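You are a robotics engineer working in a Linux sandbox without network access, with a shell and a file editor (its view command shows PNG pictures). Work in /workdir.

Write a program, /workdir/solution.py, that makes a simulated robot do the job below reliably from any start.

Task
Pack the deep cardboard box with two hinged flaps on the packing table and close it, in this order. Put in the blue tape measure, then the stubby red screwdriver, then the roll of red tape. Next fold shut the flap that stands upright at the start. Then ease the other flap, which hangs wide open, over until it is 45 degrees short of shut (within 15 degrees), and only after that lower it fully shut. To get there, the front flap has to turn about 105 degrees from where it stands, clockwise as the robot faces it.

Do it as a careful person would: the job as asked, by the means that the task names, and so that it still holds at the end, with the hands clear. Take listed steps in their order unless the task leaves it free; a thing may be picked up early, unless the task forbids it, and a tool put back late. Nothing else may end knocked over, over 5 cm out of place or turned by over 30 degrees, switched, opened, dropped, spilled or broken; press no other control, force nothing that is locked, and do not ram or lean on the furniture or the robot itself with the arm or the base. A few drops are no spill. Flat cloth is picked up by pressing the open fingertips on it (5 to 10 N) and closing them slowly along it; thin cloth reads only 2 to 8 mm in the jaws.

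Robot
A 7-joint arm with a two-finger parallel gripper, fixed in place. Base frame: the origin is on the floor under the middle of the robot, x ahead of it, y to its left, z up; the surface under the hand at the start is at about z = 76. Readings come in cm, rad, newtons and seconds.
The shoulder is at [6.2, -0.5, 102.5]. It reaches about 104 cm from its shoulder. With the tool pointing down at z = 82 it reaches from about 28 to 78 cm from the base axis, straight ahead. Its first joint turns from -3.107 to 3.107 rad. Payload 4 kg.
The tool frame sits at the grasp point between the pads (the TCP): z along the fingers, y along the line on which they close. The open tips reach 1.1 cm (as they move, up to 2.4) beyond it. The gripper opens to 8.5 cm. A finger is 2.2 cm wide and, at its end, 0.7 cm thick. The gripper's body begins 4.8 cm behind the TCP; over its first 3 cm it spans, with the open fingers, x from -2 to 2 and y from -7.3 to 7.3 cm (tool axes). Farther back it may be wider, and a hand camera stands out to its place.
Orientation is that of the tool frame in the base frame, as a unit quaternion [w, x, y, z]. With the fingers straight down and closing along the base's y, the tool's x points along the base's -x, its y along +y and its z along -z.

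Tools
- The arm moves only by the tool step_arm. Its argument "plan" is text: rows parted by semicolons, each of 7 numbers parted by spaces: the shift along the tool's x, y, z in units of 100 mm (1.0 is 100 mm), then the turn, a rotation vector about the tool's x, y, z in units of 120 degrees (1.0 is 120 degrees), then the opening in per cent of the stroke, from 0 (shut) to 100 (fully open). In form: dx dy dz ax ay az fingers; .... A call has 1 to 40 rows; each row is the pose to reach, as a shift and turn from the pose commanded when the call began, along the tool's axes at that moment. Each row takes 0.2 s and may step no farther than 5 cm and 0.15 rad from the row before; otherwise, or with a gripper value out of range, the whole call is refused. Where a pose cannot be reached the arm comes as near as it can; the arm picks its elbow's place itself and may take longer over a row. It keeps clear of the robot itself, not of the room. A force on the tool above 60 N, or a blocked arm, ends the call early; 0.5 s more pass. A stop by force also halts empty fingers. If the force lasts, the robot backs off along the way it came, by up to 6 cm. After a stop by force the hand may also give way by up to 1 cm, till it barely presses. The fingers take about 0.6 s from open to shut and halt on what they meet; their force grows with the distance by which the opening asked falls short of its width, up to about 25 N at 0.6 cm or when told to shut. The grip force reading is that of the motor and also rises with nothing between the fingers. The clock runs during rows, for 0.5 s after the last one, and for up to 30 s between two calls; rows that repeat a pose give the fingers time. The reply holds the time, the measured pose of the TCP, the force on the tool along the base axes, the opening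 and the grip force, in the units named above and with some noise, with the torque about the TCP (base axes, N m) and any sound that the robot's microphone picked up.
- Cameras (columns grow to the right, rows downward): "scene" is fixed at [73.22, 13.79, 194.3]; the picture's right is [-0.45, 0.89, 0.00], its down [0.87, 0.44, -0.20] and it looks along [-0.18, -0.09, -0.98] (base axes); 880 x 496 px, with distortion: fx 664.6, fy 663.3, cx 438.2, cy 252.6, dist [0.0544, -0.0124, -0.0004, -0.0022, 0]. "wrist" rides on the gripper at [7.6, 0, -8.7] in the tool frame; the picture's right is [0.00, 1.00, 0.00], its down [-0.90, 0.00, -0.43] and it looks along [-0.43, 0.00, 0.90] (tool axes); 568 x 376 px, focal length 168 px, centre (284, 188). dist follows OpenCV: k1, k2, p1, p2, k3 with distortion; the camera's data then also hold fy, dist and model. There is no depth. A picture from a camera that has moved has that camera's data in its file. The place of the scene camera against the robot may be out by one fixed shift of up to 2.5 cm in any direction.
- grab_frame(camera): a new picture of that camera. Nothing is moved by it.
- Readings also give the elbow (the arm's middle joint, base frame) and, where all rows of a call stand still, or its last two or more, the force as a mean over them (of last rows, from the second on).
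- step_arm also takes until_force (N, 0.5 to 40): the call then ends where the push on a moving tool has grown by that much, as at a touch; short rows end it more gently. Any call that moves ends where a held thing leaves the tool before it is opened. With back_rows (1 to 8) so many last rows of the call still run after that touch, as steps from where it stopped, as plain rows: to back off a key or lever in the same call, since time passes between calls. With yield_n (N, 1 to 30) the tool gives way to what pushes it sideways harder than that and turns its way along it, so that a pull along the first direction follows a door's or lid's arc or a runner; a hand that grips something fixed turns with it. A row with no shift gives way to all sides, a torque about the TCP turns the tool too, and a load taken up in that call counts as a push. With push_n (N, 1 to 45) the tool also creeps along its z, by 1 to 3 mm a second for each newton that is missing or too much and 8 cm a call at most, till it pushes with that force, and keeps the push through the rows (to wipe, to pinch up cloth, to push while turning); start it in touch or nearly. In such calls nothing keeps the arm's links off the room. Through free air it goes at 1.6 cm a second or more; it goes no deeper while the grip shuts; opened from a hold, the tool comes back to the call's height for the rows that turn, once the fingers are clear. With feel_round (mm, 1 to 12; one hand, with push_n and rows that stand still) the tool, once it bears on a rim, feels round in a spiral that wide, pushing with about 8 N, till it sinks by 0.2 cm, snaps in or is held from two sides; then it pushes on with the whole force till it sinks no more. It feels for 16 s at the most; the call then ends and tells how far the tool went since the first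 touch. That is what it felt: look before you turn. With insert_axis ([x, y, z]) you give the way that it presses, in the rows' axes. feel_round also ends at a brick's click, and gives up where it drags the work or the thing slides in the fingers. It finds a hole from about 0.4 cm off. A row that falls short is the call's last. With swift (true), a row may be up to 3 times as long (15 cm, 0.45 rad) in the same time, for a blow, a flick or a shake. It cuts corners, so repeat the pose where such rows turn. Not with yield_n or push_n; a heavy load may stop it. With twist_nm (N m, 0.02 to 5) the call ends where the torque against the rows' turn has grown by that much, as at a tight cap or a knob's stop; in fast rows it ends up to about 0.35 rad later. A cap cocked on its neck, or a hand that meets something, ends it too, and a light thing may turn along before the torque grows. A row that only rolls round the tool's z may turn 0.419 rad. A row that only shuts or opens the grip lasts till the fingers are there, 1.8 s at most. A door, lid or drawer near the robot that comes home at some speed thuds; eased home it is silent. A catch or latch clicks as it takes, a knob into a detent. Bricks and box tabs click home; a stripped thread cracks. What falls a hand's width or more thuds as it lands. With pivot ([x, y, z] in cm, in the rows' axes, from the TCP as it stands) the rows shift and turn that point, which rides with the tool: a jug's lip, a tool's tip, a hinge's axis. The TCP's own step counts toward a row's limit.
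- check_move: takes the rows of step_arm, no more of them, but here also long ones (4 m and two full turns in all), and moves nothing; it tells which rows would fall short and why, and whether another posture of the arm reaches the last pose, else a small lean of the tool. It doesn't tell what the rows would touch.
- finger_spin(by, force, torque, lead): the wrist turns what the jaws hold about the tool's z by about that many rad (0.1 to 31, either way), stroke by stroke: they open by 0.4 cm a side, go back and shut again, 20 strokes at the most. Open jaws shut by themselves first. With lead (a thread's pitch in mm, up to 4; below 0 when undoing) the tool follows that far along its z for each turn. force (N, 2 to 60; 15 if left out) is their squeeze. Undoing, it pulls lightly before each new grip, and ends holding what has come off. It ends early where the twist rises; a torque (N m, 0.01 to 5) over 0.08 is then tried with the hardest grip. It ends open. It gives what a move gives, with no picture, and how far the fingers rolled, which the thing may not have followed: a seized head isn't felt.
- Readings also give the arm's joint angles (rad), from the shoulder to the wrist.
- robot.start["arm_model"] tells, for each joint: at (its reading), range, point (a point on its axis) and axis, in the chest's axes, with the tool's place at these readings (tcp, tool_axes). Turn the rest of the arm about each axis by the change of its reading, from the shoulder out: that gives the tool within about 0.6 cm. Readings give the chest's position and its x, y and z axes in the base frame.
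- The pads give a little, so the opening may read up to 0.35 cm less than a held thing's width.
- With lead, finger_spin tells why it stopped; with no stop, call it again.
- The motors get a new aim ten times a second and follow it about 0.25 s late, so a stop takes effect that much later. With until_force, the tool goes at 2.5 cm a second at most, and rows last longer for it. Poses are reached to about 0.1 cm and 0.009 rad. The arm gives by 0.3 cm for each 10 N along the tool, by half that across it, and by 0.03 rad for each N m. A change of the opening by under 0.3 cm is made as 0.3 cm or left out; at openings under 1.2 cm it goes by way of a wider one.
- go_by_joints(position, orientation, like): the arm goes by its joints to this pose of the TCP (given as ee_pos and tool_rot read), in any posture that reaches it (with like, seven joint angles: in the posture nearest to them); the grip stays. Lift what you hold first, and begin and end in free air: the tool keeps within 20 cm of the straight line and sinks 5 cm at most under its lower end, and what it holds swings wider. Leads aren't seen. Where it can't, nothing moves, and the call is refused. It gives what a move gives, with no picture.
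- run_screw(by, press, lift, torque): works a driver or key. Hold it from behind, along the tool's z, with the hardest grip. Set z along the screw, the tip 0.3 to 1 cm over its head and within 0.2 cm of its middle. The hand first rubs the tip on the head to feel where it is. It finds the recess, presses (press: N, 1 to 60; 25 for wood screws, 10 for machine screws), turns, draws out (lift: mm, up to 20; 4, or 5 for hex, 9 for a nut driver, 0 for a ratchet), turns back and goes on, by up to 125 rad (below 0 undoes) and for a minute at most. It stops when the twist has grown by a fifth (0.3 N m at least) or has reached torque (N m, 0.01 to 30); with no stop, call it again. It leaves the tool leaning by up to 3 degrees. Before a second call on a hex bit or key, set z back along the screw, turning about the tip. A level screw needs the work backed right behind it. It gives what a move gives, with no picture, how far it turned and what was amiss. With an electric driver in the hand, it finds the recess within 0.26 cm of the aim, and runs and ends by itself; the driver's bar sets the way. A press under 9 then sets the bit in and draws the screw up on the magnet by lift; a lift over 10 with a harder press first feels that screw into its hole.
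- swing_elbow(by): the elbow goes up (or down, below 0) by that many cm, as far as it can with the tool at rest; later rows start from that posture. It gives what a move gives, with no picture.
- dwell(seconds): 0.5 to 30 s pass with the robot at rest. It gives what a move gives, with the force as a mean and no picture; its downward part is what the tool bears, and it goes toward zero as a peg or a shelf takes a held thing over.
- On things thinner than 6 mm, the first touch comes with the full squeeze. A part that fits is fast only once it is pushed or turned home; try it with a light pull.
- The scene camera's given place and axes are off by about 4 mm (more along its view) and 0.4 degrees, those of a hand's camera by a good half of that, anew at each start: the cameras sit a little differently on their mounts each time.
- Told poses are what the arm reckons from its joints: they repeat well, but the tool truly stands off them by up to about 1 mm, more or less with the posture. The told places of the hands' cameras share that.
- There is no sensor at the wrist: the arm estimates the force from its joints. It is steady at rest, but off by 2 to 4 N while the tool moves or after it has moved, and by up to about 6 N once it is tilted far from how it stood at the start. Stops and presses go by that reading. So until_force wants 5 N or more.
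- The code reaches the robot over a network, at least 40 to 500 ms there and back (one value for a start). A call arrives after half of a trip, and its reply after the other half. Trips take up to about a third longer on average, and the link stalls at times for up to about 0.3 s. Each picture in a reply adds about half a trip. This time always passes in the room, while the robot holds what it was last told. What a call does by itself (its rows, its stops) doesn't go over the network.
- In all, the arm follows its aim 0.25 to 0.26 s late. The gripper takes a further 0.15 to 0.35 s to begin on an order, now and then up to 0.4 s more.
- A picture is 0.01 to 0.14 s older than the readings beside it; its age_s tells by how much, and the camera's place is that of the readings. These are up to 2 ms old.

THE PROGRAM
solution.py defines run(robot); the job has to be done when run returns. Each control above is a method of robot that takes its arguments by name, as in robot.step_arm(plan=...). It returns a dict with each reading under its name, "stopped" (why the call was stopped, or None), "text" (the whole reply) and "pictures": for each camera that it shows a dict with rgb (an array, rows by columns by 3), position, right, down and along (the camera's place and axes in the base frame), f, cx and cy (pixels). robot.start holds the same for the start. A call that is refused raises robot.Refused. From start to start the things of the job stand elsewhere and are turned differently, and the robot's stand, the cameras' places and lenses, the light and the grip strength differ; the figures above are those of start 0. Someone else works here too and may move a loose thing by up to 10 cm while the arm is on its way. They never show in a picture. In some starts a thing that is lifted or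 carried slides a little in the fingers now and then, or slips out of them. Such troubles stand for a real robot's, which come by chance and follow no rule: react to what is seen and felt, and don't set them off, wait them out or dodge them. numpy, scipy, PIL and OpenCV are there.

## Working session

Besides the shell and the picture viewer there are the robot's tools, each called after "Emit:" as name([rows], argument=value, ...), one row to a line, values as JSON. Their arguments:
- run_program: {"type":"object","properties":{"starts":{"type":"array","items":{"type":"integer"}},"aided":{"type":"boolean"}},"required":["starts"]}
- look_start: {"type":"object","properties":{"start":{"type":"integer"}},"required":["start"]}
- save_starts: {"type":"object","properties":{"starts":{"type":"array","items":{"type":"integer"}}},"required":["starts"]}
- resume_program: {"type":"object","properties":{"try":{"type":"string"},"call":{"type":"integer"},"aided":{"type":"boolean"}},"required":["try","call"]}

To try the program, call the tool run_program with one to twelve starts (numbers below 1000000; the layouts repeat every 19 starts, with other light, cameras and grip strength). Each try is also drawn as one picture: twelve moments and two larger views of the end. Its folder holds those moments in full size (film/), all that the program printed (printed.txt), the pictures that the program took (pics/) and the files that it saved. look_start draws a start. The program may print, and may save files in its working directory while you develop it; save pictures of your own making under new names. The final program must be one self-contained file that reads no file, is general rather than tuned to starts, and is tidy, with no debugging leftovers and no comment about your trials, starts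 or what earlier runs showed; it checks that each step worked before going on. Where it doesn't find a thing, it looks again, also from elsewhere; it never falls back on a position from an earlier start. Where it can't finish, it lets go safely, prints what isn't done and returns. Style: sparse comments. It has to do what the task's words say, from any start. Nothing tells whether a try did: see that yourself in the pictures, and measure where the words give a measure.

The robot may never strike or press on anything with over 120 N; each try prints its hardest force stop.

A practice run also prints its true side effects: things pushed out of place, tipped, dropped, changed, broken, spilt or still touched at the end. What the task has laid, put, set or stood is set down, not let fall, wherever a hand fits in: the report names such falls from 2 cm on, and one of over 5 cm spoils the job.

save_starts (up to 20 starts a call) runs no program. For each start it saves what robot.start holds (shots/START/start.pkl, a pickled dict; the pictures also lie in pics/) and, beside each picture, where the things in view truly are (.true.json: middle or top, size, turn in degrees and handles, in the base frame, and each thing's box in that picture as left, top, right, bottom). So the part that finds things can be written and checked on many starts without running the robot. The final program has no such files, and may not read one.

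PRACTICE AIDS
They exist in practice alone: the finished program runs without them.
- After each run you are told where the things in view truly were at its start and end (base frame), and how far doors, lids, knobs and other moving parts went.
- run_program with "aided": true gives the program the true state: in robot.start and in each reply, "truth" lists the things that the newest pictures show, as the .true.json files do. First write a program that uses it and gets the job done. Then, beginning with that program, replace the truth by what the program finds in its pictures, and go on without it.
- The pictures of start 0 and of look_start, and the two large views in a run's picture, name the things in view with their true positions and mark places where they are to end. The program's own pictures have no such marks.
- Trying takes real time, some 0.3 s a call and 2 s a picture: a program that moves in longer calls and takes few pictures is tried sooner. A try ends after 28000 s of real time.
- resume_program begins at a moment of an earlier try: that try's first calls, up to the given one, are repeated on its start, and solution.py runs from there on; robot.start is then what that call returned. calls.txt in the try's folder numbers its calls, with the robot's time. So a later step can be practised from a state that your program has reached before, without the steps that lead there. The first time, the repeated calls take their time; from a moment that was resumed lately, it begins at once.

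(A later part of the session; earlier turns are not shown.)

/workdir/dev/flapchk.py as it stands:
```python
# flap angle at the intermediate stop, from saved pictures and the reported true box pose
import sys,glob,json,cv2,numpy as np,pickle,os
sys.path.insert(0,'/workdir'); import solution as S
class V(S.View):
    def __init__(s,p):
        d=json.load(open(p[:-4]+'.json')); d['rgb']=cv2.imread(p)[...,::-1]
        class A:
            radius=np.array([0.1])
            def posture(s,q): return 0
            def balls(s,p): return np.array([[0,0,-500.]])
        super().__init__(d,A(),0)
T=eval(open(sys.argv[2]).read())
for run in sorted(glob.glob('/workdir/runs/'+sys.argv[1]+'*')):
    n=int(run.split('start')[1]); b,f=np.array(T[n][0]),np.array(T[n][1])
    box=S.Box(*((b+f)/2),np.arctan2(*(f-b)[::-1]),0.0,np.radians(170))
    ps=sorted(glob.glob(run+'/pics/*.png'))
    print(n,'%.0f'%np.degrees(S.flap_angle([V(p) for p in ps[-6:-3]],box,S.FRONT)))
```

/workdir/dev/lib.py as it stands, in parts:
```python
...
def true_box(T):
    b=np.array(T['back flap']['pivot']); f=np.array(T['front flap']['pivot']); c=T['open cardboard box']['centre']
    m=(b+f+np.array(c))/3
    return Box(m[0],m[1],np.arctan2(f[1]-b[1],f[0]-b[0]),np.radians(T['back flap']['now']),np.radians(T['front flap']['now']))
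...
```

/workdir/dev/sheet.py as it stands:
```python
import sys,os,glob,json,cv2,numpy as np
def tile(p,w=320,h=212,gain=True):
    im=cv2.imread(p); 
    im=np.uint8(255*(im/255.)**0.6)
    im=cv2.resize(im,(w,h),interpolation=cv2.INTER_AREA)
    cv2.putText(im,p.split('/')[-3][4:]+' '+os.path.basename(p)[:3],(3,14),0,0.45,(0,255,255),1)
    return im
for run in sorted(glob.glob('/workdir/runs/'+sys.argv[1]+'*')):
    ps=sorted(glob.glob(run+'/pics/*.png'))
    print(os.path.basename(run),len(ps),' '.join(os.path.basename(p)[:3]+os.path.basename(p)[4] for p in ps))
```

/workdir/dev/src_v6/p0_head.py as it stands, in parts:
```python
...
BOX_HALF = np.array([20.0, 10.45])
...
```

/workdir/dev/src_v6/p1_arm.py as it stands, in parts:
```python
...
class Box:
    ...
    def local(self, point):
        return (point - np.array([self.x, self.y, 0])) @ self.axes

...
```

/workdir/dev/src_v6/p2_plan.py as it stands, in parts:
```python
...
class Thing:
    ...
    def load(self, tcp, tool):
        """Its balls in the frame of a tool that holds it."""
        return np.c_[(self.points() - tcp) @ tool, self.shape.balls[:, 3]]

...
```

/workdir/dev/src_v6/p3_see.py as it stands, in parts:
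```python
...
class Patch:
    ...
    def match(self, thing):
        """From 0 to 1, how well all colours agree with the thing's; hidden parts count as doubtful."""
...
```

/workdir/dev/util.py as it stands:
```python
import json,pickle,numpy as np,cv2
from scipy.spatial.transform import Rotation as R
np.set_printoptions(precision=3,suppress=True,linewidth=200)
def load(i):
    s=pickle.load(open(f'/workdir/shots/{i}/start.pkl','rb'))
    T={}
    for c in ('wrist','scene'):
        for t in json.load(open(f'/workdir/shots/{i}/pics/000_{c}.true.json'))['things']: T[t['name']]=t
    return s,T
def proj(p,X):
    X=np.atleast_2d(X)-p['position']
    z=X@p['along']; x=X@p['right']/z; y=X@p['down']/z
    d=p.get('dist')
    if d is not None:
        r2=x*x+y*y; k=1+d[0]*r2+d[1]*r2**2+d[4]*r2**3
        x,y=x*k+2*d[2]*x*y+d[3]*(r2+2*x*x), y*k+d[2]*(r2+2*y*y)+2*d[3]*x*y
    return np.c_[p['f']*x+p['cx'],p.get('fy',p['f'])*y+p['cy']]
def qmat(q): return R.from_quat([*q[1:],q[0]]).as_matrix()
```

View /workdir/dev/sheets/039_0.png

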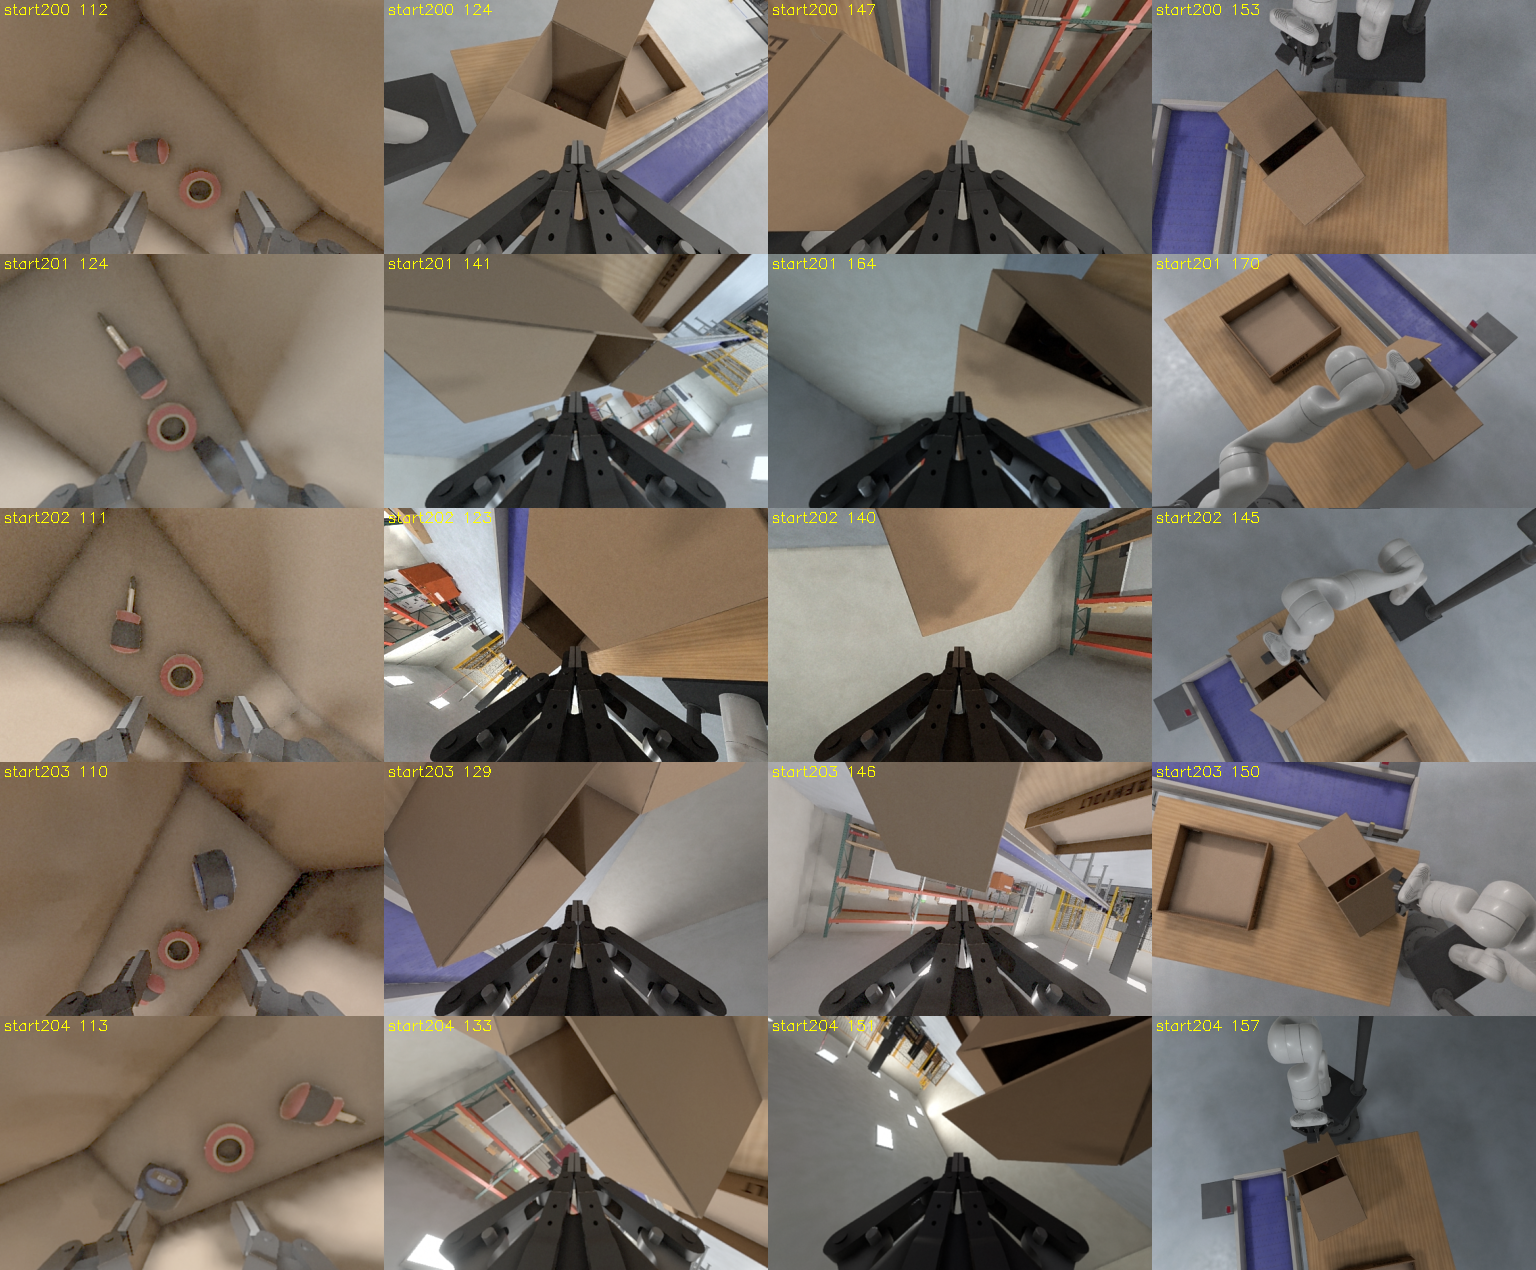

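View /workdir/dev/sheets/039_1.png

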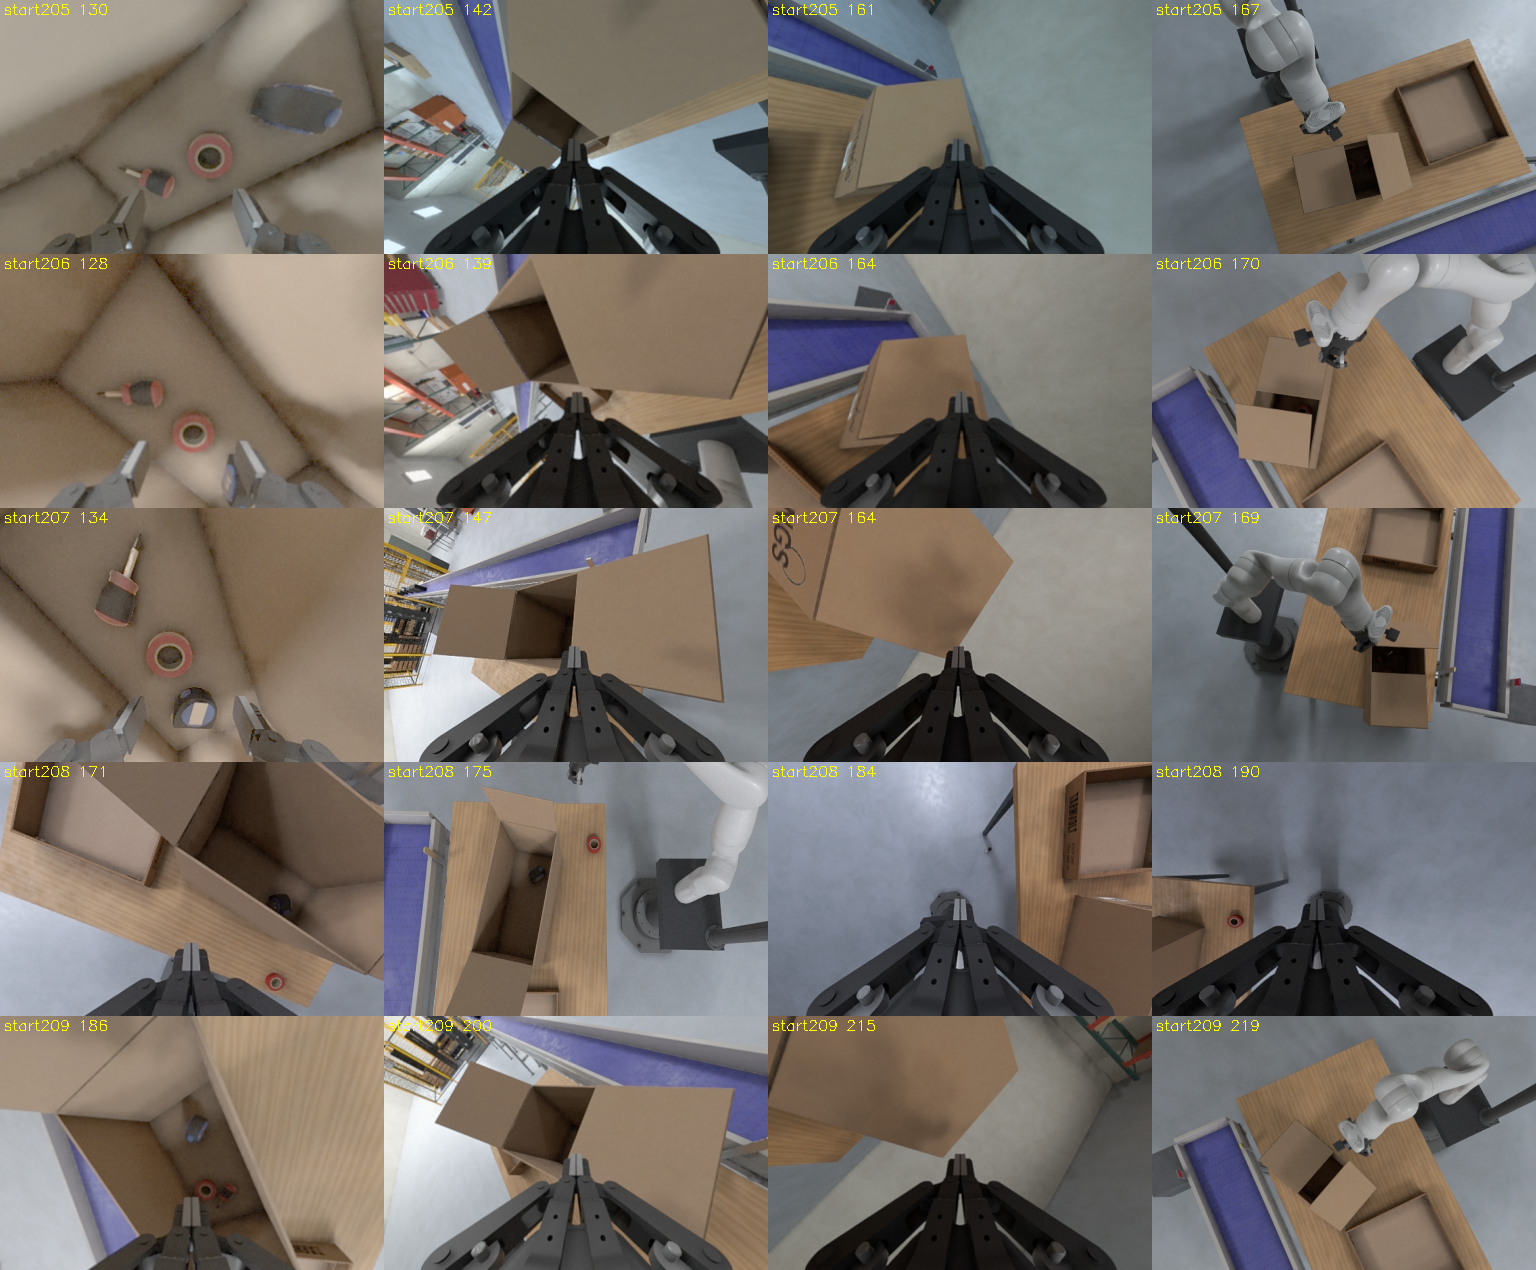

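```bash
cd /workdir/dev; cat t_land.py; echo ------; cat t_low.py; echo -----; for n in 139 142 146 106 108 111; do python -c "
import json,numpy as np
d=json.load(open('/workdir/runs/039_start208/pics/%03d_wrist.json'%$n))
p,r,dn,a=(np.array(d[k]) for k in('position','right','down','along'))
x=-0.9*dn-0.43*a; z=-0.43*dn+0.9*a
print($n,(p-7.6*x+8.7*z).round(1))"; done
```

```text
# random landings near the box or the tray: which can be grasped, by margin
from lib import *
import sys,collections
TR={0:(56.8,54),1:(108.5,-10),2:(70.2,64),3:(61.4,54),4:(75,56),5:(112.4,-10),6:(109.5,0),8:(80,61),9:(83.3,69),10:(103.8,-10),11:(70,55.4),12:(60,79.4),15:(67.9,69),16:(69.2,29),17:(74.7,59),18:(80,55.3)}
rng=np.random.default_rng(int(sys.argv[1])); C=collections.Counter()
shapes=dict(M=MEASURE,F=FLAT_MEASURES[0],D=DRIVER,R=ROLL)
for it in range(int(sys.argv[2])):
    k=rng.choice(list(TR)); s,T=load(k); arm=Arm(s); box=true_box(T); n=rng.choice(list(shapes)); sh=shapes[n]
    tray=Solid(np.r_[TR[k],TABLE+3.6],np.eye(3),TRAY_HALF); solids=STAND+walls_of(tray)+[box.block(),*box.flaps()]
    src=np.array(T[dict(M='tape measure',F='tape measure',D='stubby screwdriver',R='insulating tape')[n]]['centre'][:2])
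    while True:
        c=src+rng.uniform()*([box.x,box.y]-src)+rng.normal(0,9,2)
        th=Thing(sh,np.r_[c,TABLE+sh.half[2]],rng.uniform(-3.2,3.2)); B=th.load(np.zeros(3),np.eye(3))
        g=min((np.linalg.norm(np.maximum(np.abs((B[:,:3]-o.centre)@o.axes)-o.half,0),axis=1)-B[:,3]).min() for o in (tray,box.block()))
        if 0<g<5 and np.hypot(*c)<78: break
    r=[]
    for t in (th,th.loosely()):
        a=first_path(plan_grasp(arm,t,solids,None,3.0) for _ in range(3)) is not None
        b=a or first_path(plan_grasp(arm,t,solids,None,m) for m in (2.0,1.3)) is not None
        r.append('old' if a else 'new' if b else '-')
        if a: break
    C[n,*r]+=1
    if r==['-','-']: print(k,n,'gap %.1f'%g,box.local(th.centre)[:2].round(),end='; ')
print(); print(sorted((' '.join(map(str,k)),v) for k,v in C.items()))
------
# the carry of each thing, old and new: path length high up outside the box, and how far from the box that is
from lib import *
import sys
TR={0:(56.8,54),1:(108.5,-10),2:(70.2,64),3:(61.4,54),4:(75,56),5:(112.4,-10),6:(109.5,0),8:(80,61),9:(83.3,69),10:(103.8,-10),11:(70,55.4),12:(60,79.4),15:(67.9,69),16:(69.2,29),17:(74.7,59),18:(80,55.3),13:(91,70),14:(81,89),7:(82,-86)}
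def dense(route): return np.vstack([np.linspace(a,b,30) for a,b in zip(route,route[1:])])
def stats(arm,box,q,low):
    p=arm.posture(q).tcp; d=np.r_[0,np.linalg.norm(np.diff(p,axis=0),axis=1)]; L=box.local(p)
    out=np.linalg.norm(np.maximum(np.abs(L[:,:2])-BOX_HALF,0),axis=1); hi=(p[:,2]>low+14)&(out>0)
    return 'len %3.0f high %3.0f far %2.0f jt %.1f'%(d.sum(),d[hi].sum(),out[hi].max() if hi.any() else 0,np.abs(np.diff(q,axis=0)).max(1).sum())
for k in eval(sys.argv[1]):
    s,T=load(k); arm=Arm(s); box=true_box(T); things=true_things(T); tray=walls_of(Solid(np.r_[TR[k],TABLE+3.6],np.eye(3),TRAY_HALF))
    for i in eval(sys.argv[2]):
        th=things[i]; clutter=STAND+tray+[t.solid() for t in things[i+1:]]; fx=clutter+[box.block(),*box.flaps()]
        g=first_plan(plan_grasp,arm,th,fx); P=arm.posture(g[0]); ld=th.load(P.tcp,P.tool)
        w=first_plan(plan_set_down,arm,box,th.shape,ld,P.tool[2],clutter,ITEMS[i].slot,0.5)
        arm.set_hand(th.shape.width,ld); room=fx+[table_top(raised=8)]; so=fx+[box.over_front_flap()]
        def carry(a): return first_path(arm.route(a,w[-1],x,m) for x,m in ((room+[box.over_front_flap()],5.0),(room,3.0)))
        old=dense(carry(g[-1])); a,b=plan_low_way(arm,g[-1],w[-1],so)
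        rs=[arm.route(g[-1],a,so+[table_top()],3.0),arm.route(a,b,so+[table_top()],3.0),carry(b)]
        if any(r is None for r in rs): print(k,i,'route failed',[r is None for r in rs]); continue
        print('%2d'%k,i,stats(arm,box,old,P.tcp[2]),'|',stats(arm,box,np.vstack([dense(r) for r in rs]),P.tcp[2]),[len(r)-1 for r in rs],'gap %.1f %.1f'%tuple(arm.clearance(np.array([a,b]),so)),'floor %.1f'%arm.clearance(dense(rs[0]),[table_top()]).min())
-----
139 [56.2 16.1 78.8]
142 [55.8 16.1 89.8]
146 [ 48.8  21.  102.6]
106 [48.4 -0.9 78.8]
108 [48.3 -0.9 89.8]
111 [ 54.5   5.4 105.8]
```

```bash
cd /workdir/dev; export OMP_NUM_THREADS=1; cat > t_exc.py <<'E'
from lib import *
import os,re
rows=[];slips=[]
for run in sorted(os.listdir('/workdir/runs')):
    if not '023'<=run<'037' or not os.path.exists(f'/workdir/runs/{run}/dev.txt'): continue
    txt=open(f'/workdir/runs/{run}/dev.txt').read().split('\n')
    _,T=load(int(run.split('start')[1])%19); box=true_box(T)
    out=lambda p:np.linalg.norm(np.maximum(np.abs(box.local(np.array(p))[...,:2])-BOX_HALF,0),axis=-1)
    last=None;cur=None
    for i,l in enumerate(txt):
        m=re.match(r'  #\d+ (\S+) t(\S+) (\[.*?\]) F.*? w(\S+)',l)
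        if l.startswith('> put_in'): cur=dict(name=l.split(':')[1],P=[last[0]],t0=last[1],t=last[1])
        if m:
            last=(eval(m[3]),float(m[2]))
            if cur: cur['P'].append(last[0]); cur['t']=last[1]
            if cur and float(m[4])<1.2:
                nxt=[x for x in txt[i:] if x.startswith('spot') and cur['name'] in x and 'true' in x][:4]
                tr=eval(re.search(r'true (\[.*?\])',nxt[-1])[1]) if nxt else None
                slips.append((run,cur['name'],out(cur['P'][0]).round(),out(last[0]).round(),round(last[0][2]),tr,None if tr is None else np.hypot(tr[0]-last[0][0],tr[1]-last[0][1]).round())); cur=None
        if cur and ('picture' in l):
            P=np.array(cur['P']); d=out(P); rows.append((d[0],d.max(),cur['t']-cur['t0'],len(P)-1,P[:,2].max(),np.linalg.norm(np.diff(P,axis=0),axis=1).sum())); cur=None
R_=np.array(rows); print(len(R_)); 
for n,v in (('start dist',R_[:,0]),('outward',R_[:,1]-R_[:,0]),('time',R_[:,2]),('hops',R_[:,3]),('top',R_[:,4]),('len',R_[:,5])): print(n,np.percentile(v,[10,50,75,90,97,100]))
near=R_[:,0]<10; print('near',near.sum(),np.percentile((R_[:,1]-R_[:,0])[near],[10,50,75,90,100]))
for s in slips: print(*s)
E
python t_exc.py
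```

```text
293
start dist [10.97  21.304 27.348 35.235 38.738 40.955]
outward [ 0.     0.     1.023  4.64   7.437 17.528]
time [ 7.62  10.3   12.1   14.7   16.472 19.3  ]
hops [4.  5.  5.  5.8 6.  8. ]
top [112.64  115.04  117.9   123.078 133.973 142.82 ]
len [ 51.434  60.396  71.405  84.683  95.422 113.912]
near 21 [ 2.732  5.347  8.326 11.758 12.801]
023_start49 screwdriver 38.0 14.0 107 [86.9, 0.0, 78.0] 27.0
023_start50 screwdriver 23.0 16.0 99 [43.4, -6.1, 76.9] 19.0
023_start52 measure 18.0 18.0 110 [57.3, 45.0, 78.0] 30.0
023_start56 measure 21.0 7.0 113 [69.3, -4.3, 78.0] 24.0
023_start56 screwdriver 14.0 7.0 114 [57.3, 10.3, 77.6] 6.0
024_start61 screwdriver 17.0 0.0 114 [70.6, -10.3, 77.7] 7.0
024_start61 tape 19.0 16.0 94 [79.9, -4.6, 77.3] 30.0
024_start61 tape 14.0 0.0 113 [79.9, -4.6, 77.3] 5.0
024_start63 measure 33.0 30.0 96 [44.4, -20.1, 79.7] 55.0
024_start63 screwdriver 32.0 20.0 100 [64.2, -11.8, 78.0] 29.0
024_start65 measure 23.0 5.0 110 [86.6, -3.6, 78.0] 29.0
024_start66 measure 27.0 12.0 104 [64.7, 13.1, 79.3] 5.0
024_start66 measure 9.0 9.0 105 [78.6, -12.0, 79.7] 27.0
024_start71 screwdriver 23.0 14.0 105 [34.0, 62.1, 1.6] 6.0
025_start82 measure 32.0 19.0 103 [44.6, -21.0, 79.7] 45.0
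025_start82 screwdriver 32.0 5.0 110 [63.9, -13.7, 77.3] 14.0
026_start87 measure 27.0 9.0 105 [88.9, -14.3, 78.0] 26.0
026_start90 measure 18.0 0.0 116 [37.4, 68.0, 77.6] 20.0
026_start93 measure 32.0 19.0 103 [54.9, -8.4, 77.6] 19.0
026_start93 measure 29.0 7.0 110 [78.4, -28.5, 78.0] 24.0
030_start103 screwdriver 28.0 0.0 115 [75.3, 3.5, 77.8] 7.0
031_start103 screwdriver 28.0 0.0 110 [52.2, -11.0, 77.6] 35.0
031_start103 screwdriver 28.0 0.0 114 [80.5, 6.7, 78.1] 3.0
031_start57 screwdriver 33.0 0.0 114 [71.8, 2.6, 78.0] 5.0
031_start66 screwdriver 31.0 0.0 114 [77.9, -1.4, 77.7] 2.0
031_start76 screwdriver 33.0 0.0 114 [73.0, 3.3, 77.8] 5.0
032_start113 measure 21.0 6.0 115 [64.8, 33.2, 79.4] 19.0
032_start114 measure 13.0 13.0 104 [57.1, 4.2, 77.6] 10.0
032_start114 measure 17.0 14.0 98 [79.1, -0.6, 78.0] 29.0
032_start114 screwdriver 29.0 13.0 104 [68.2, 18.3, 78.0] 25.0
032_start117 screwdriver 22.0 18.0 100 [13.5, 18.1, 6.3] 29.0
034_start124 measure 24.0 22.0 110 [41.2, -29.1, 78.0] 49.0
034_start128 tape 39.0 20.0 100 [48.9, 36.9, 77.3] 30.0
034_start131 measure 32.0 29.0 111 [78.0, -29.0, 79.7] 60.0
035_start135 tape 13.0 0.0 111 [83.4, 4.4, 77.3] 3.0
035_start139 screwdriver 32.0 13.0 105 [54.7, 8.3, 77.4] 2.0
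036_start147 tape 38.0 12.0 102 [49.2, 36.9, 77.3] 21.0
036_start149 measure 15.0 15.0 94 [63.3, -25.1, 79.7] 27.0
036_start149 screwdriver 26.0 15.0 94 [75.9, -6.4, 77.8] 29.0
036_start150 screwdriver 35.0 23.0 98 [76.1, -11.8, 77.7] 39.0
036_start155 screwdriver 22.0 18.0 100 [60.6, 21.0, 77.6] 23.0
```

Emit:
run_program(starts=[210,211,212,213,214,215,216,217,218,219])

```text
start 210: the program ran to its end; ended at 349 s after 153 calls; force stops 0; side effects: none; picture: runs/040_start210/film.png
truly, at the start (base frame, cm): tape measure middle [73.2, 24.8, 79.3], turned -36.0 degrees; open cardboard box middle [45.9, -15.3, 89.5], turned -6.0 degrees; stubby screwdriver middle [71.2, 5.4, 77.6], turned 11.0 degrees; insulating tape middle [55.9, 23.8, 76.9], turned -93.0 degrees; back flap middle [48.0, 5.9, 112.5], turned to 99.2 degrees (shut 0.0, open 170.0); front flap middle [43.2, -43.4, 107.9], turned to 150.4 degrees (shut 0.0, open 170.0)
truly, at the end (base frame, cm): open cardboard box middle [46.8, -15.3, 89.5], turned -7.0 degrees; insulating tape middle [45.5, -15.4, 77.3], turned -167.0 degrees; back flap middle [48.1, -5.1, 103.1], turned to -0.0 degrees (shut 0.0, open 170.0); front flap middle [45.5, -25.4, 103.2], turned to 0.5 degrees (shut 0.0, open 170.0)
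truly, parts that move: back flap turns from 0 (shut) to 170 (open) degrees: 99.2 at the start, -0 to 99.2 on the way, -0 at the end; front flap turns from 0 (shut) to 170 (open) degrees: 150.4 at the start, 0.5 to 151.8 on the way, 0.5 at the end
The box is packed and shut.

start 211: the program ran to its end; ended at 384 s after 177 calls; force stops 0; side effects: none; picture: runs/040_start211/film.png
truly, at the start (base frame, cm): tape measure middle [53.2, 27.3, 79.3], turned 104.0 degrees; open cardboard box middle [75.1, 6.7, 89.5], turned -159.0 degrees; stubby screwdriver middle [44.1, 13.8, 77.6], turned -23.0 degrees; insulating tape middle [51.5, 2.3, 76.9], turned -179.0 degrees; back flap middle [82.2, -11.8, 112.6], turned to 90.0 degrees (shut 0.0, open 170.0); front flap middle [65.0, 33.0, 107.9], turned to 150.3 degrees (shut 0.0, open 170.0)
truly, at the end (base frame, cm): open cardboard box middle [75.1, 6.7, 89.5], turned -159.0 degrees; insulating tape middle [73.3, 5.4, 77.3], turned -128.0 degrees; back flap middle [78.8, -2.9, 103.2], turned to 0.2 degrees (shut 0.0, open 170.0); front flap middle [71.5, 16.1, 103.2], turned to 0.3 degrees (shut 0.0, open 170.0)
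truly, parts that move: back flap turns from 0 (shut) to 170 (open) degrees: 90 at the start, 0.2 to 90 on the way, 0.2 at the end; front flap turns from 0 (shut) to 170 (open) degrees: 150.3 at the start, 0.3 to 150.8 on the way, 0.3 at the end
The screwdriver left the hand over the box and is nowhere outside it.
The box is packed and shut.

start 212: the program ran to its end; ended at 315 s after 133 calls; force stops 0; side effects: none; picture: runs/040_start212/film.png
truly, at the start (base frame, cm): tape measure middle [47.8, 12.1, 79.3], turned 12.0 degrees; open cardboard box middle [71.3, 8.3, 89.5], turned -22.0 degrees; stubby screwdriver middle [33.0, -10.9, 77.6], turned -68.0 degrees; insulating tape middle [44.0, -8.5, 76.9], turned 131.0 degrees; back flap middle [78.8, 26.6, 112.6], turned to 90.0 degrees (shut 0.0, open 170.0); front flap middle [60.6, -17.8, 107.9], turned to 150.3 degrees (shut 0.0, open 170.0)
truly, at the end (base frame, cm): tape measure middle [74.1, 18.5, 79.7], turned -71.0 degrees; open cardboard box middle [71.3, 8.3, 89.5], turned -22.0 degrees; back flap middle [75.2, 17.8, 103.2], turned to 0.5 degrees (shut 0.0, open 170.0); front flap middle [67.5, -1.1, 103.4], turned to 1.8 degrees (shut 0.0, open 170.0)
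truly, parts that move: back flap turns from 0 (shut) to 170 (open) degrees: 90 at the start, 0.5 to 90 on the way, 0.5 at the end; front flap turns from 0 (shut) to 170 (open) degrees: 150.3 at the start, 1.8 to 150.8 on the way, 1.8 at the end
The box is packed and shut.

start 213: the program ran to its end; ended at 355 s after 132 calls; force stops 0; side effects: none; picture: runs/040_start213/film.png
truly, at the start (base frame, cm): tape measure middle [50.0, 31.6, 79.3], turned 71.0 degrees; open cardboard box middle [77.0, -6.4, 89.5], turned -46.0 degrees; stubby screwdriver middle [48.4, -5.2, 77.6], turned -95.0 degrees; insulating tape middle [48.3, 6.7, 76.9], turned -35.0 degrees; back flap middle [91.3, 7.3, 112.6], turned to 90.0 degrees (shut 0.0, open 170.0); front flap middle [56.6, -25.9, 107.9], turned to 150.3 degrees (shut 0.0, open 170.0)
truly, at the end (base frame, cm): open cardboard box middle [77.0, -6.4, 89.5], turned -46.0 degrees; insulating tape middle [76.4, -6.7, 77.3], turned -29.0 degrees; back flap middle [84.4, 0.7, 103.1], turned to 0.0 degrees (shut 0.0, open 170.0); front flap middle [69.7, -13.4, 103.2], turned to 0.4 degrees (shut 0.0, open 170.0)
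truly, parts that move: back flap turns from 0 (shut) to 170 (open) degrees: 90 at the start, 0 to 90 on the way, 0 at the end; front flap turns from 0 (shut) to 170 (open) degrees: 150.3 at the start, 0.4 to 150.9 on the way, 0.4 at the end
The box is packed and shut.

start 214: the program ran to its end; ended at 318 s after 138 calls; force stops 0; side effects: none; picture: runs/040_start214/film.png
truly, at the start (base frame, cm): tape measure middle [78.7, 20.8, 79.3], turned 178.0 degrees; open cardboard box middle [70.0, -7.4, 89.5], turned 3.0 degrees; stubby screwdriver middle [47.8, 10.3, 77.6], turned 33.0 degrees; insulating tape middle [33.7, 4.8, 76.9], turned -143.0 degrees; back flap middle [69.0, 12.3, 112.6], turned to 90.0 degrees (shut 0.0, open 170.0); front flap middle [71.4, -35.6, 107.9], turned to 150.3 degrees (shut 0.0, open 170.0)
truly, at the end (base frame, cm): open cardboard box middle [70.0, -7.4, 89.5], turned 3.0 degrees; insulating tape middle [69.0, -7.6, 77.3], turned 160.0 degrees; back flap middle [69.5, 2.9, 103.2], turned to 0.4 degrees (shut 0.0, open 170.0); front flap middle [70.5, -17.5, 103.2], turned to 0.6 degrees (shut 0.0, open 170.0)
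truly, parts that move: back flap turns from 0 (shut) to 170 (open) degrees: 90 at the start, 0.4 to 90 on the way, 0.4 at the end; front flap turns from 0 (shut) to 170 (open) degrees: 150.3 at the start, 0.6 to 150.9 on the way, 0.6 at the end
The box is packed and shut.

start 215: the program ran to its end; ended at 345 s after 142 calls; force stops 0; side effects: none; picture: runs/040_start215/film.png
truly, at the start (base frame, cm): tape measure middle [71.6, 30.4, 79.3], turned 177.0 degrees; open cardboard box middle [54.8, -18.0, 89.5], turned 106.0 degrees; stubby screwdriver middle [40.0, 19.9, 77.6], turned -66.0 degrees; insulating tape middle [53.8, 35.4, 76.9], turned 64.0 degrees; back flap middle [35.8, -23.6, 112.6], turned to 90.0 degrees (shut 0.0, open 170.0); front flap middle [81.9, -10.1, 107.9], turned to 150.3 degrees (shut 0.0, open 170.0)
truly, at the end (base frame, cm): open cardboard box middle [54.8, -18.0, 89.5], turned 106.0 degrees; insulating tape middle [55.4, -18.0, 79.5], turned -174.0 degrees; back flap middle [44.9, -20.9, 103.1], turned to 0.1 degrees (shut 0.0, open 170.0); front flap middle [64.5, -15.2, 103.2], turned to 0.4 degrees (shut 0.0, open 170.0)
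truly, parts that move: back flap turns from 0 (shut) to 170 (open) degrees: 90 at the start, 0.1 to 90 on the way, 0.1 at the end; front flap turns from 0 (shut) to 170 (open) degrees: 150.3 at the start, 0.4 to 150.8 on the way, 0.4 at the end
The box is packed and shut.

start 216: the program ran to its end; ended at 334 s after 124 calls; force stops 0; side effects: none; picture: runs/040_start216/film.png
truly, at the start (base frame, cm): tape measure middle [64.9, -38.2, 79.3], turned -115.0 degrees; open cardboard box middle [36.6, -61.7, 89.5], turned -63.0 degrees; stubby screwdriver middle [60.7, -29.3, 77.6], turned 179.0 degrees; insulating tape middle [40.7, -23.5, 76.9], turned 33.0 degrees; back flap middle [54.3, -52.7, 112.6], turned to 90.0 degrees (shut 0.0, open 170.0); front flap middle [11.4, -74.4, 107.9], turned to 150.3 degrees (shut 0.0, open 170.0)
truly, at the end (base frame, cm): open cardboard box middle [36.6, -61.7, 89.5], turned -63.0 degrees; insulating tape middle [35.3, -60.0, 77.3], turned 45.0 degrees; back flap middle [45.8, -57.0, 103.2], turned to 0.2 degrees (shut 0.0, open 170.0); front flap middle [27.6, -66.2, 103.2], turned to 0.3 degrees (shut 0.0, open 170.0)
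truly, parts that move: back flap turns from 0 (shut) to 170 (open) degrees: 90 at the start, 0.2 to 90 on the way, 0.2 at the end; front flap turns from 0 (shut) to 170 (open) degrees: 150.3 at the start, 0.3 to 150.7 on the way, 0.3 at the end
The box is packed and shut.

start 217: the program ran to its end; ended at 391 s after 199 calls; force stops 0; side effects: none; picture: runs/040_start217/film.png
truly, at the start (base frame, cm): tape measure middle [49.5, 25.0, 79.3], turned 159.0 degrees; open cardboard box middle [84.1, 6.9, 89.5], turned -177.0 degrees; stubby screwdriver middle [45.5, 2.5, 77.6], turned -98.0 degrees; insulating tape middle [59.2, -10.8, 76.9], turned 104.0 degrees; back flap middle [85.2, -12.9, 112.6], turned to 90.0 degrees (shut 0.0, open 170.0); front flap middle [82.5, 35.1, 107.9], turned to 150.3 degrees (shut 0.0, open 170.0)
truly, at the end (base frame, cm): tape measure middle [86.0, -3.0, 79.7], turned -124.0 degrees; open cardboard box middle [83.9, 6.9, 89.5], turned -177.0 degrees; insulating tape middle [90.2, 6.0, 77.3], turned 125.0 degrees; back flap middle [84.6, -3.4, 103.1], turned to -0.0 degrees (shut 0.0, open 170.0); front flap middle [83.3, 17.0, 103.2], turned to 0.5 degrees (shut 0.0, open 170.0)
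truly, parts that move: back flap turns from 0 (shut) to 170 (open) degrees: 90 at the start, 0 to 90 on the way, -0 at the end; front flap turns from 0 (shut) to 170 (open) degrees: 150.3 at the start, 0.5 to 151 on the way, 0.5 at the end
The screwdriver left the hand over the box and is nowhere outside it.
The roll of tape left the hand over the box and is nowhere outside it.
The box is packed and shut.

start 218: the program ran to its end; ended at 350 s after 130 calls; force stops 0; side effects: none; picture: runs/040_start218/film.png
truly, at the start (base frame, cm): tape measure middle [47.7, 20.1, 79.3], turned -177.0 degrees; open cardboard box middle [81.6, -1.4, 89.5], turned 173.0 degrees; stubby screwdriver middle [47.6, 33.5, 77.6], turned -66.0 degrees; insulating tape middle [50.1, -11.2, 76.9], turned -24.0 degrees; back flap middle [79.1, -21.0, 112.6], turned to 90.0 degrees (shut 0.0, open 170.0); front flap middle [85.2, 26.6, 107.9], turned to 150.3 degrees (shut 0.0, open 170.0)
truly, at the end (base frame, cm): open cardboard box middle [81.6, -1.4, 89.5], turned 173.0 degrees; insulating tape middle [80.7, -0.5, 77.3], turned 22.0 degrees; back flap middle [80.3, -11.6, 103.1], turned to -0.0 degrees (shut 0.0, open 170.0); front flap middle [82.9, 8.6, 103.2], turned to 0.5 degrees (shut 0.0, open 170.0)
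truly, parts that move: back flap turns from 0 (shut) to 170 (open) degrees: 90 at the start, -0 to 90 on the way, -0 at the end; front flap turns from 0 (shut) to 170 (open) degrees: 150.3 at the start, 0.5 to 150.9 on the way, 0.5 at the end
The box is packed and shut.

start 219: the program ran to its end; ended at 327 s after 143 calls; force stops 0; side effects: none; picture: runs/040_start219/film.png
truly, at the start (base frame, cm): tape measure middle [68.2, 20.0, 79.3], turned 95.0 degrees; open cardboard box middle [49.8, -22.4, 89.5], turned 132.0 degrees; stubby screwdriver middle [59.9, 18.7, 77.6], turned -82.0 degrees; insulating tape middle [29.3, 25.6, 76.9], turned 179.0 degrees; back flap middle [35.2, -35.8, 112.6], turned to 90.0 degrees (shut 0.0, open 170.0); front flap middle [70.6, -3.4, 107.9], turned to 150.3 degrees (shut 0.0, open 170.0)
truly, at the end (base frame, cm): open cardboard box middle [49.8, -22.4, 89.5], turned 132.0 degrees; insulating tape middle [48.7, -21.6, 77.3], turned 131.0 degrees; back flap middle [42.2, -29.4, 103.1], turned to -0.0 degrees (shut 0.0, open 170.0); front flap middle [57.3, -15.6, 103.2], turned to 0.5 degrees (shut 0.0, open 170.0)
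truly, parts that move: back flap turns from 0 (shut) to 170 (open) degrees: 90 at the start, 0 to 90 on the way, -0 at the end; front flap turns from 0 (shut) to 170 (open) degrees: 150.3 at the start, 0.5 to 150.8 on the way, 0.5 at the end
The box is packed and shut.
```

```bash
cd /workdir/dev; export OMP_NUM_THREADS=1; cat > T040.txt <<'E'
{210:((48.1,-5.1),(45.5,-25.4)),211:((78.8,-2.9),(71.5,16.1)),212:((75.2,17.8),(67.5,-1.1)),213:((84.4,0.7),(69.7,-13.4)),214:((69.5,2.9),(70.5,-17.5)),215:((44.9,-20.9),(64.5,-15.2)),216:((45.8,-57.0),(27.6,-66.2)),217:((84.6,-3.4),(83.3,17.0)),218:((80.3,-11.6),(82.9,8.6)),219:((42.2,-29.4),(57.3,-15.6))}
E
python flapchk.py 040 T040.txt | tr '\n' ';'; echo; python - <<'E'
import glob,cv2,numpy as np,os
ts=[]
for run in sorted(glob.glob('/workdir/runs/040_*')):
    ps=sorted(glob.glob(run+'/pics/*.png')); p=ps[-10]; im=cv2.imread(p)
    g=np.clip(np.log(0.45)/np.log(max(np.median(im[60:260,120:450])/255.,0.03)),0.4,1)
    im=cv2.resize(np.uint8(255*(im/255.)**g)[0:300,60:510],(360,240),interpolation=cv2.INTER_AREA)
    cv2.putText(im,run[-3:]+' '+os.path.basename(p)[:3],(3,14),0,0.5,(0,255,255),1); ts.append(im)
cv2.imwrite('sheets/x.png',np.vstack([np.hstack(ts[:5]),np.hstack(ts[5:])]))
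E
python sheet.py 040 | cut -c1-420; head -12 ../runs/040_start210/calls.txt | tr '\n' ';'
```

```text
210 46;211 47;212 47;213 44;214 47;215 46;216 46;217 46;218 47;219 44;
040_start210 43 000s 000w 001s 009w 010s 011s 012w 021w 024w 026w 029w 035w 039w 040s 053w 055s 056w 064w 067w 069w 071w 078w 087w 089s 090w 098w 100w 103w 106w 108w 111w 113w 120w 128w 141w 144w 145s 164w 169w 170s 178w 181w 182s
040_start211 67 000s 000w 001s 005w 006s 007s 008w 011s 012w 020w 023w 025w 028w 035w 045w 047s 048w 053s 054w 059w 062w 064w 068w 069s 070w 073w 076w 078w 080w 085s 086w 088s 089w 091s 092w 095s 096w 099s 100w 104s 105w 108s 109w 111s 112w 116s 117w 123s 124w 127w 128s 129w 136w 138w 140w 142w 148w 156w 168w 170w 171s 187w 191w 192s 199w 201w 202s
040_start212 38 000s 000w 001s 007w 008s 009s 010w 017w 021w 023w 026w 032w 042w 044s 045w 056w 059w 061w 063w 070w 079w 082s 083w 090w 092w 095w 097w 104w 113w 128w 132w 133s 145w 149w 150s 158w 161w 162s
040_start213 40 000s 000w 001s 005w 007s 008s 009w 014w 017w 019w 022w 029w 039w 042s 043w 052w 055w 057w 060w 066w 075w 078s 079w 082s 083w 087w 090w 092w 094w 102w 111w 127w 130w 131s 143w 147w 148s 156w 159w 160s
040_start214 40 000s 000w 001s 005w 006s 007s 008w 016w 019w 021w 024w 033w 043w 045s 046w 050s 051w 058w 061w 063w 065w 073w 082w 085s 086w 094w 096w 099w 101w 108w 117w 129w 131w 132s 151w 156w 157s 164w 166w 167s
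040_start215 44 000s 000w 001s 005w 007s 008s 009w 015w 018w 020w 023w 030w 040w 042s 043w 050w 053w 055w 058w 066w 075w 078s 079w 087w 090w 092w 094w 098s 099w 102w 105w 107w 109w 114w 123w 135w 137w 138s 156w 160w 161s 168w 170w 171s
040_start216 38 000s 000w 001s 004w 005s 006s 007w 016w 019w 021w 024w 030w 040w 042s 043w 052w 055w 057w 059w 067w 070w 073s 074w 082w 085w 087w 089w 094w 103w 115w 118w 119s 137w 141w 142s 149w 151w 152s
040_start217 81 000s 000w 001s 005w 007s 008s 009w 015w 018w 020w 023w 030w 040w 042s 043w 050w 053w 055w 058w 064w 069w 070s 071s 072w 075s 076w 078s 079w 082s 083w 086s 087w 092s 093w 096s 097w 099s 100w 104s 105w 108w 109w 113s 114w 117w 118s 119w 123w 126w 128w 130w 136s 137w 139s 140w 142s 143w 146s 147w 150s 151w 155s 156w 159s 160w 162s 163w 167s 168w 173s 174w 177w 188w 190w 191s 207w 212w 213s 220w 222w 223s
040_start218 40 000s 000w 001s 007w 008s 009s 010w 016w 020w 022w 025w 033w 043w 046s 047w 055w 058w 060w 063w 070w 079w 082s 083w 087s 088w 092w 095w 097w 099w 105w 114w 126w 128w 129s 144w 148w 149s 156w 158w 159s
040_start219 41 000s 000w 001s 006w 007s 008s 009w 019w 022w 024w 027w 034w 044w 046s 047w 056w 059w 061w 065w 067w 070w 072w 080w 089w 091s 092w 099w 101w 104w 106w 112w 121w 133w 136w 137s 155w 160w 161s 168w 171w 172s
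1 0.1 s grab_frame;2 5.0 s go_by_joints;3 7.0 s go_by_joints;4 9.2 s go_by_joints;5 12.4 s go_by_joints;6 15.8 s go_by_joints;7 15.9 s grab_frame;8 16.0 s grab_frame;9 26.1 s grab_frame;10 26.2 s grab_frame;11 29.4 s step_arm;12 31.2 s go_by_joints;
```

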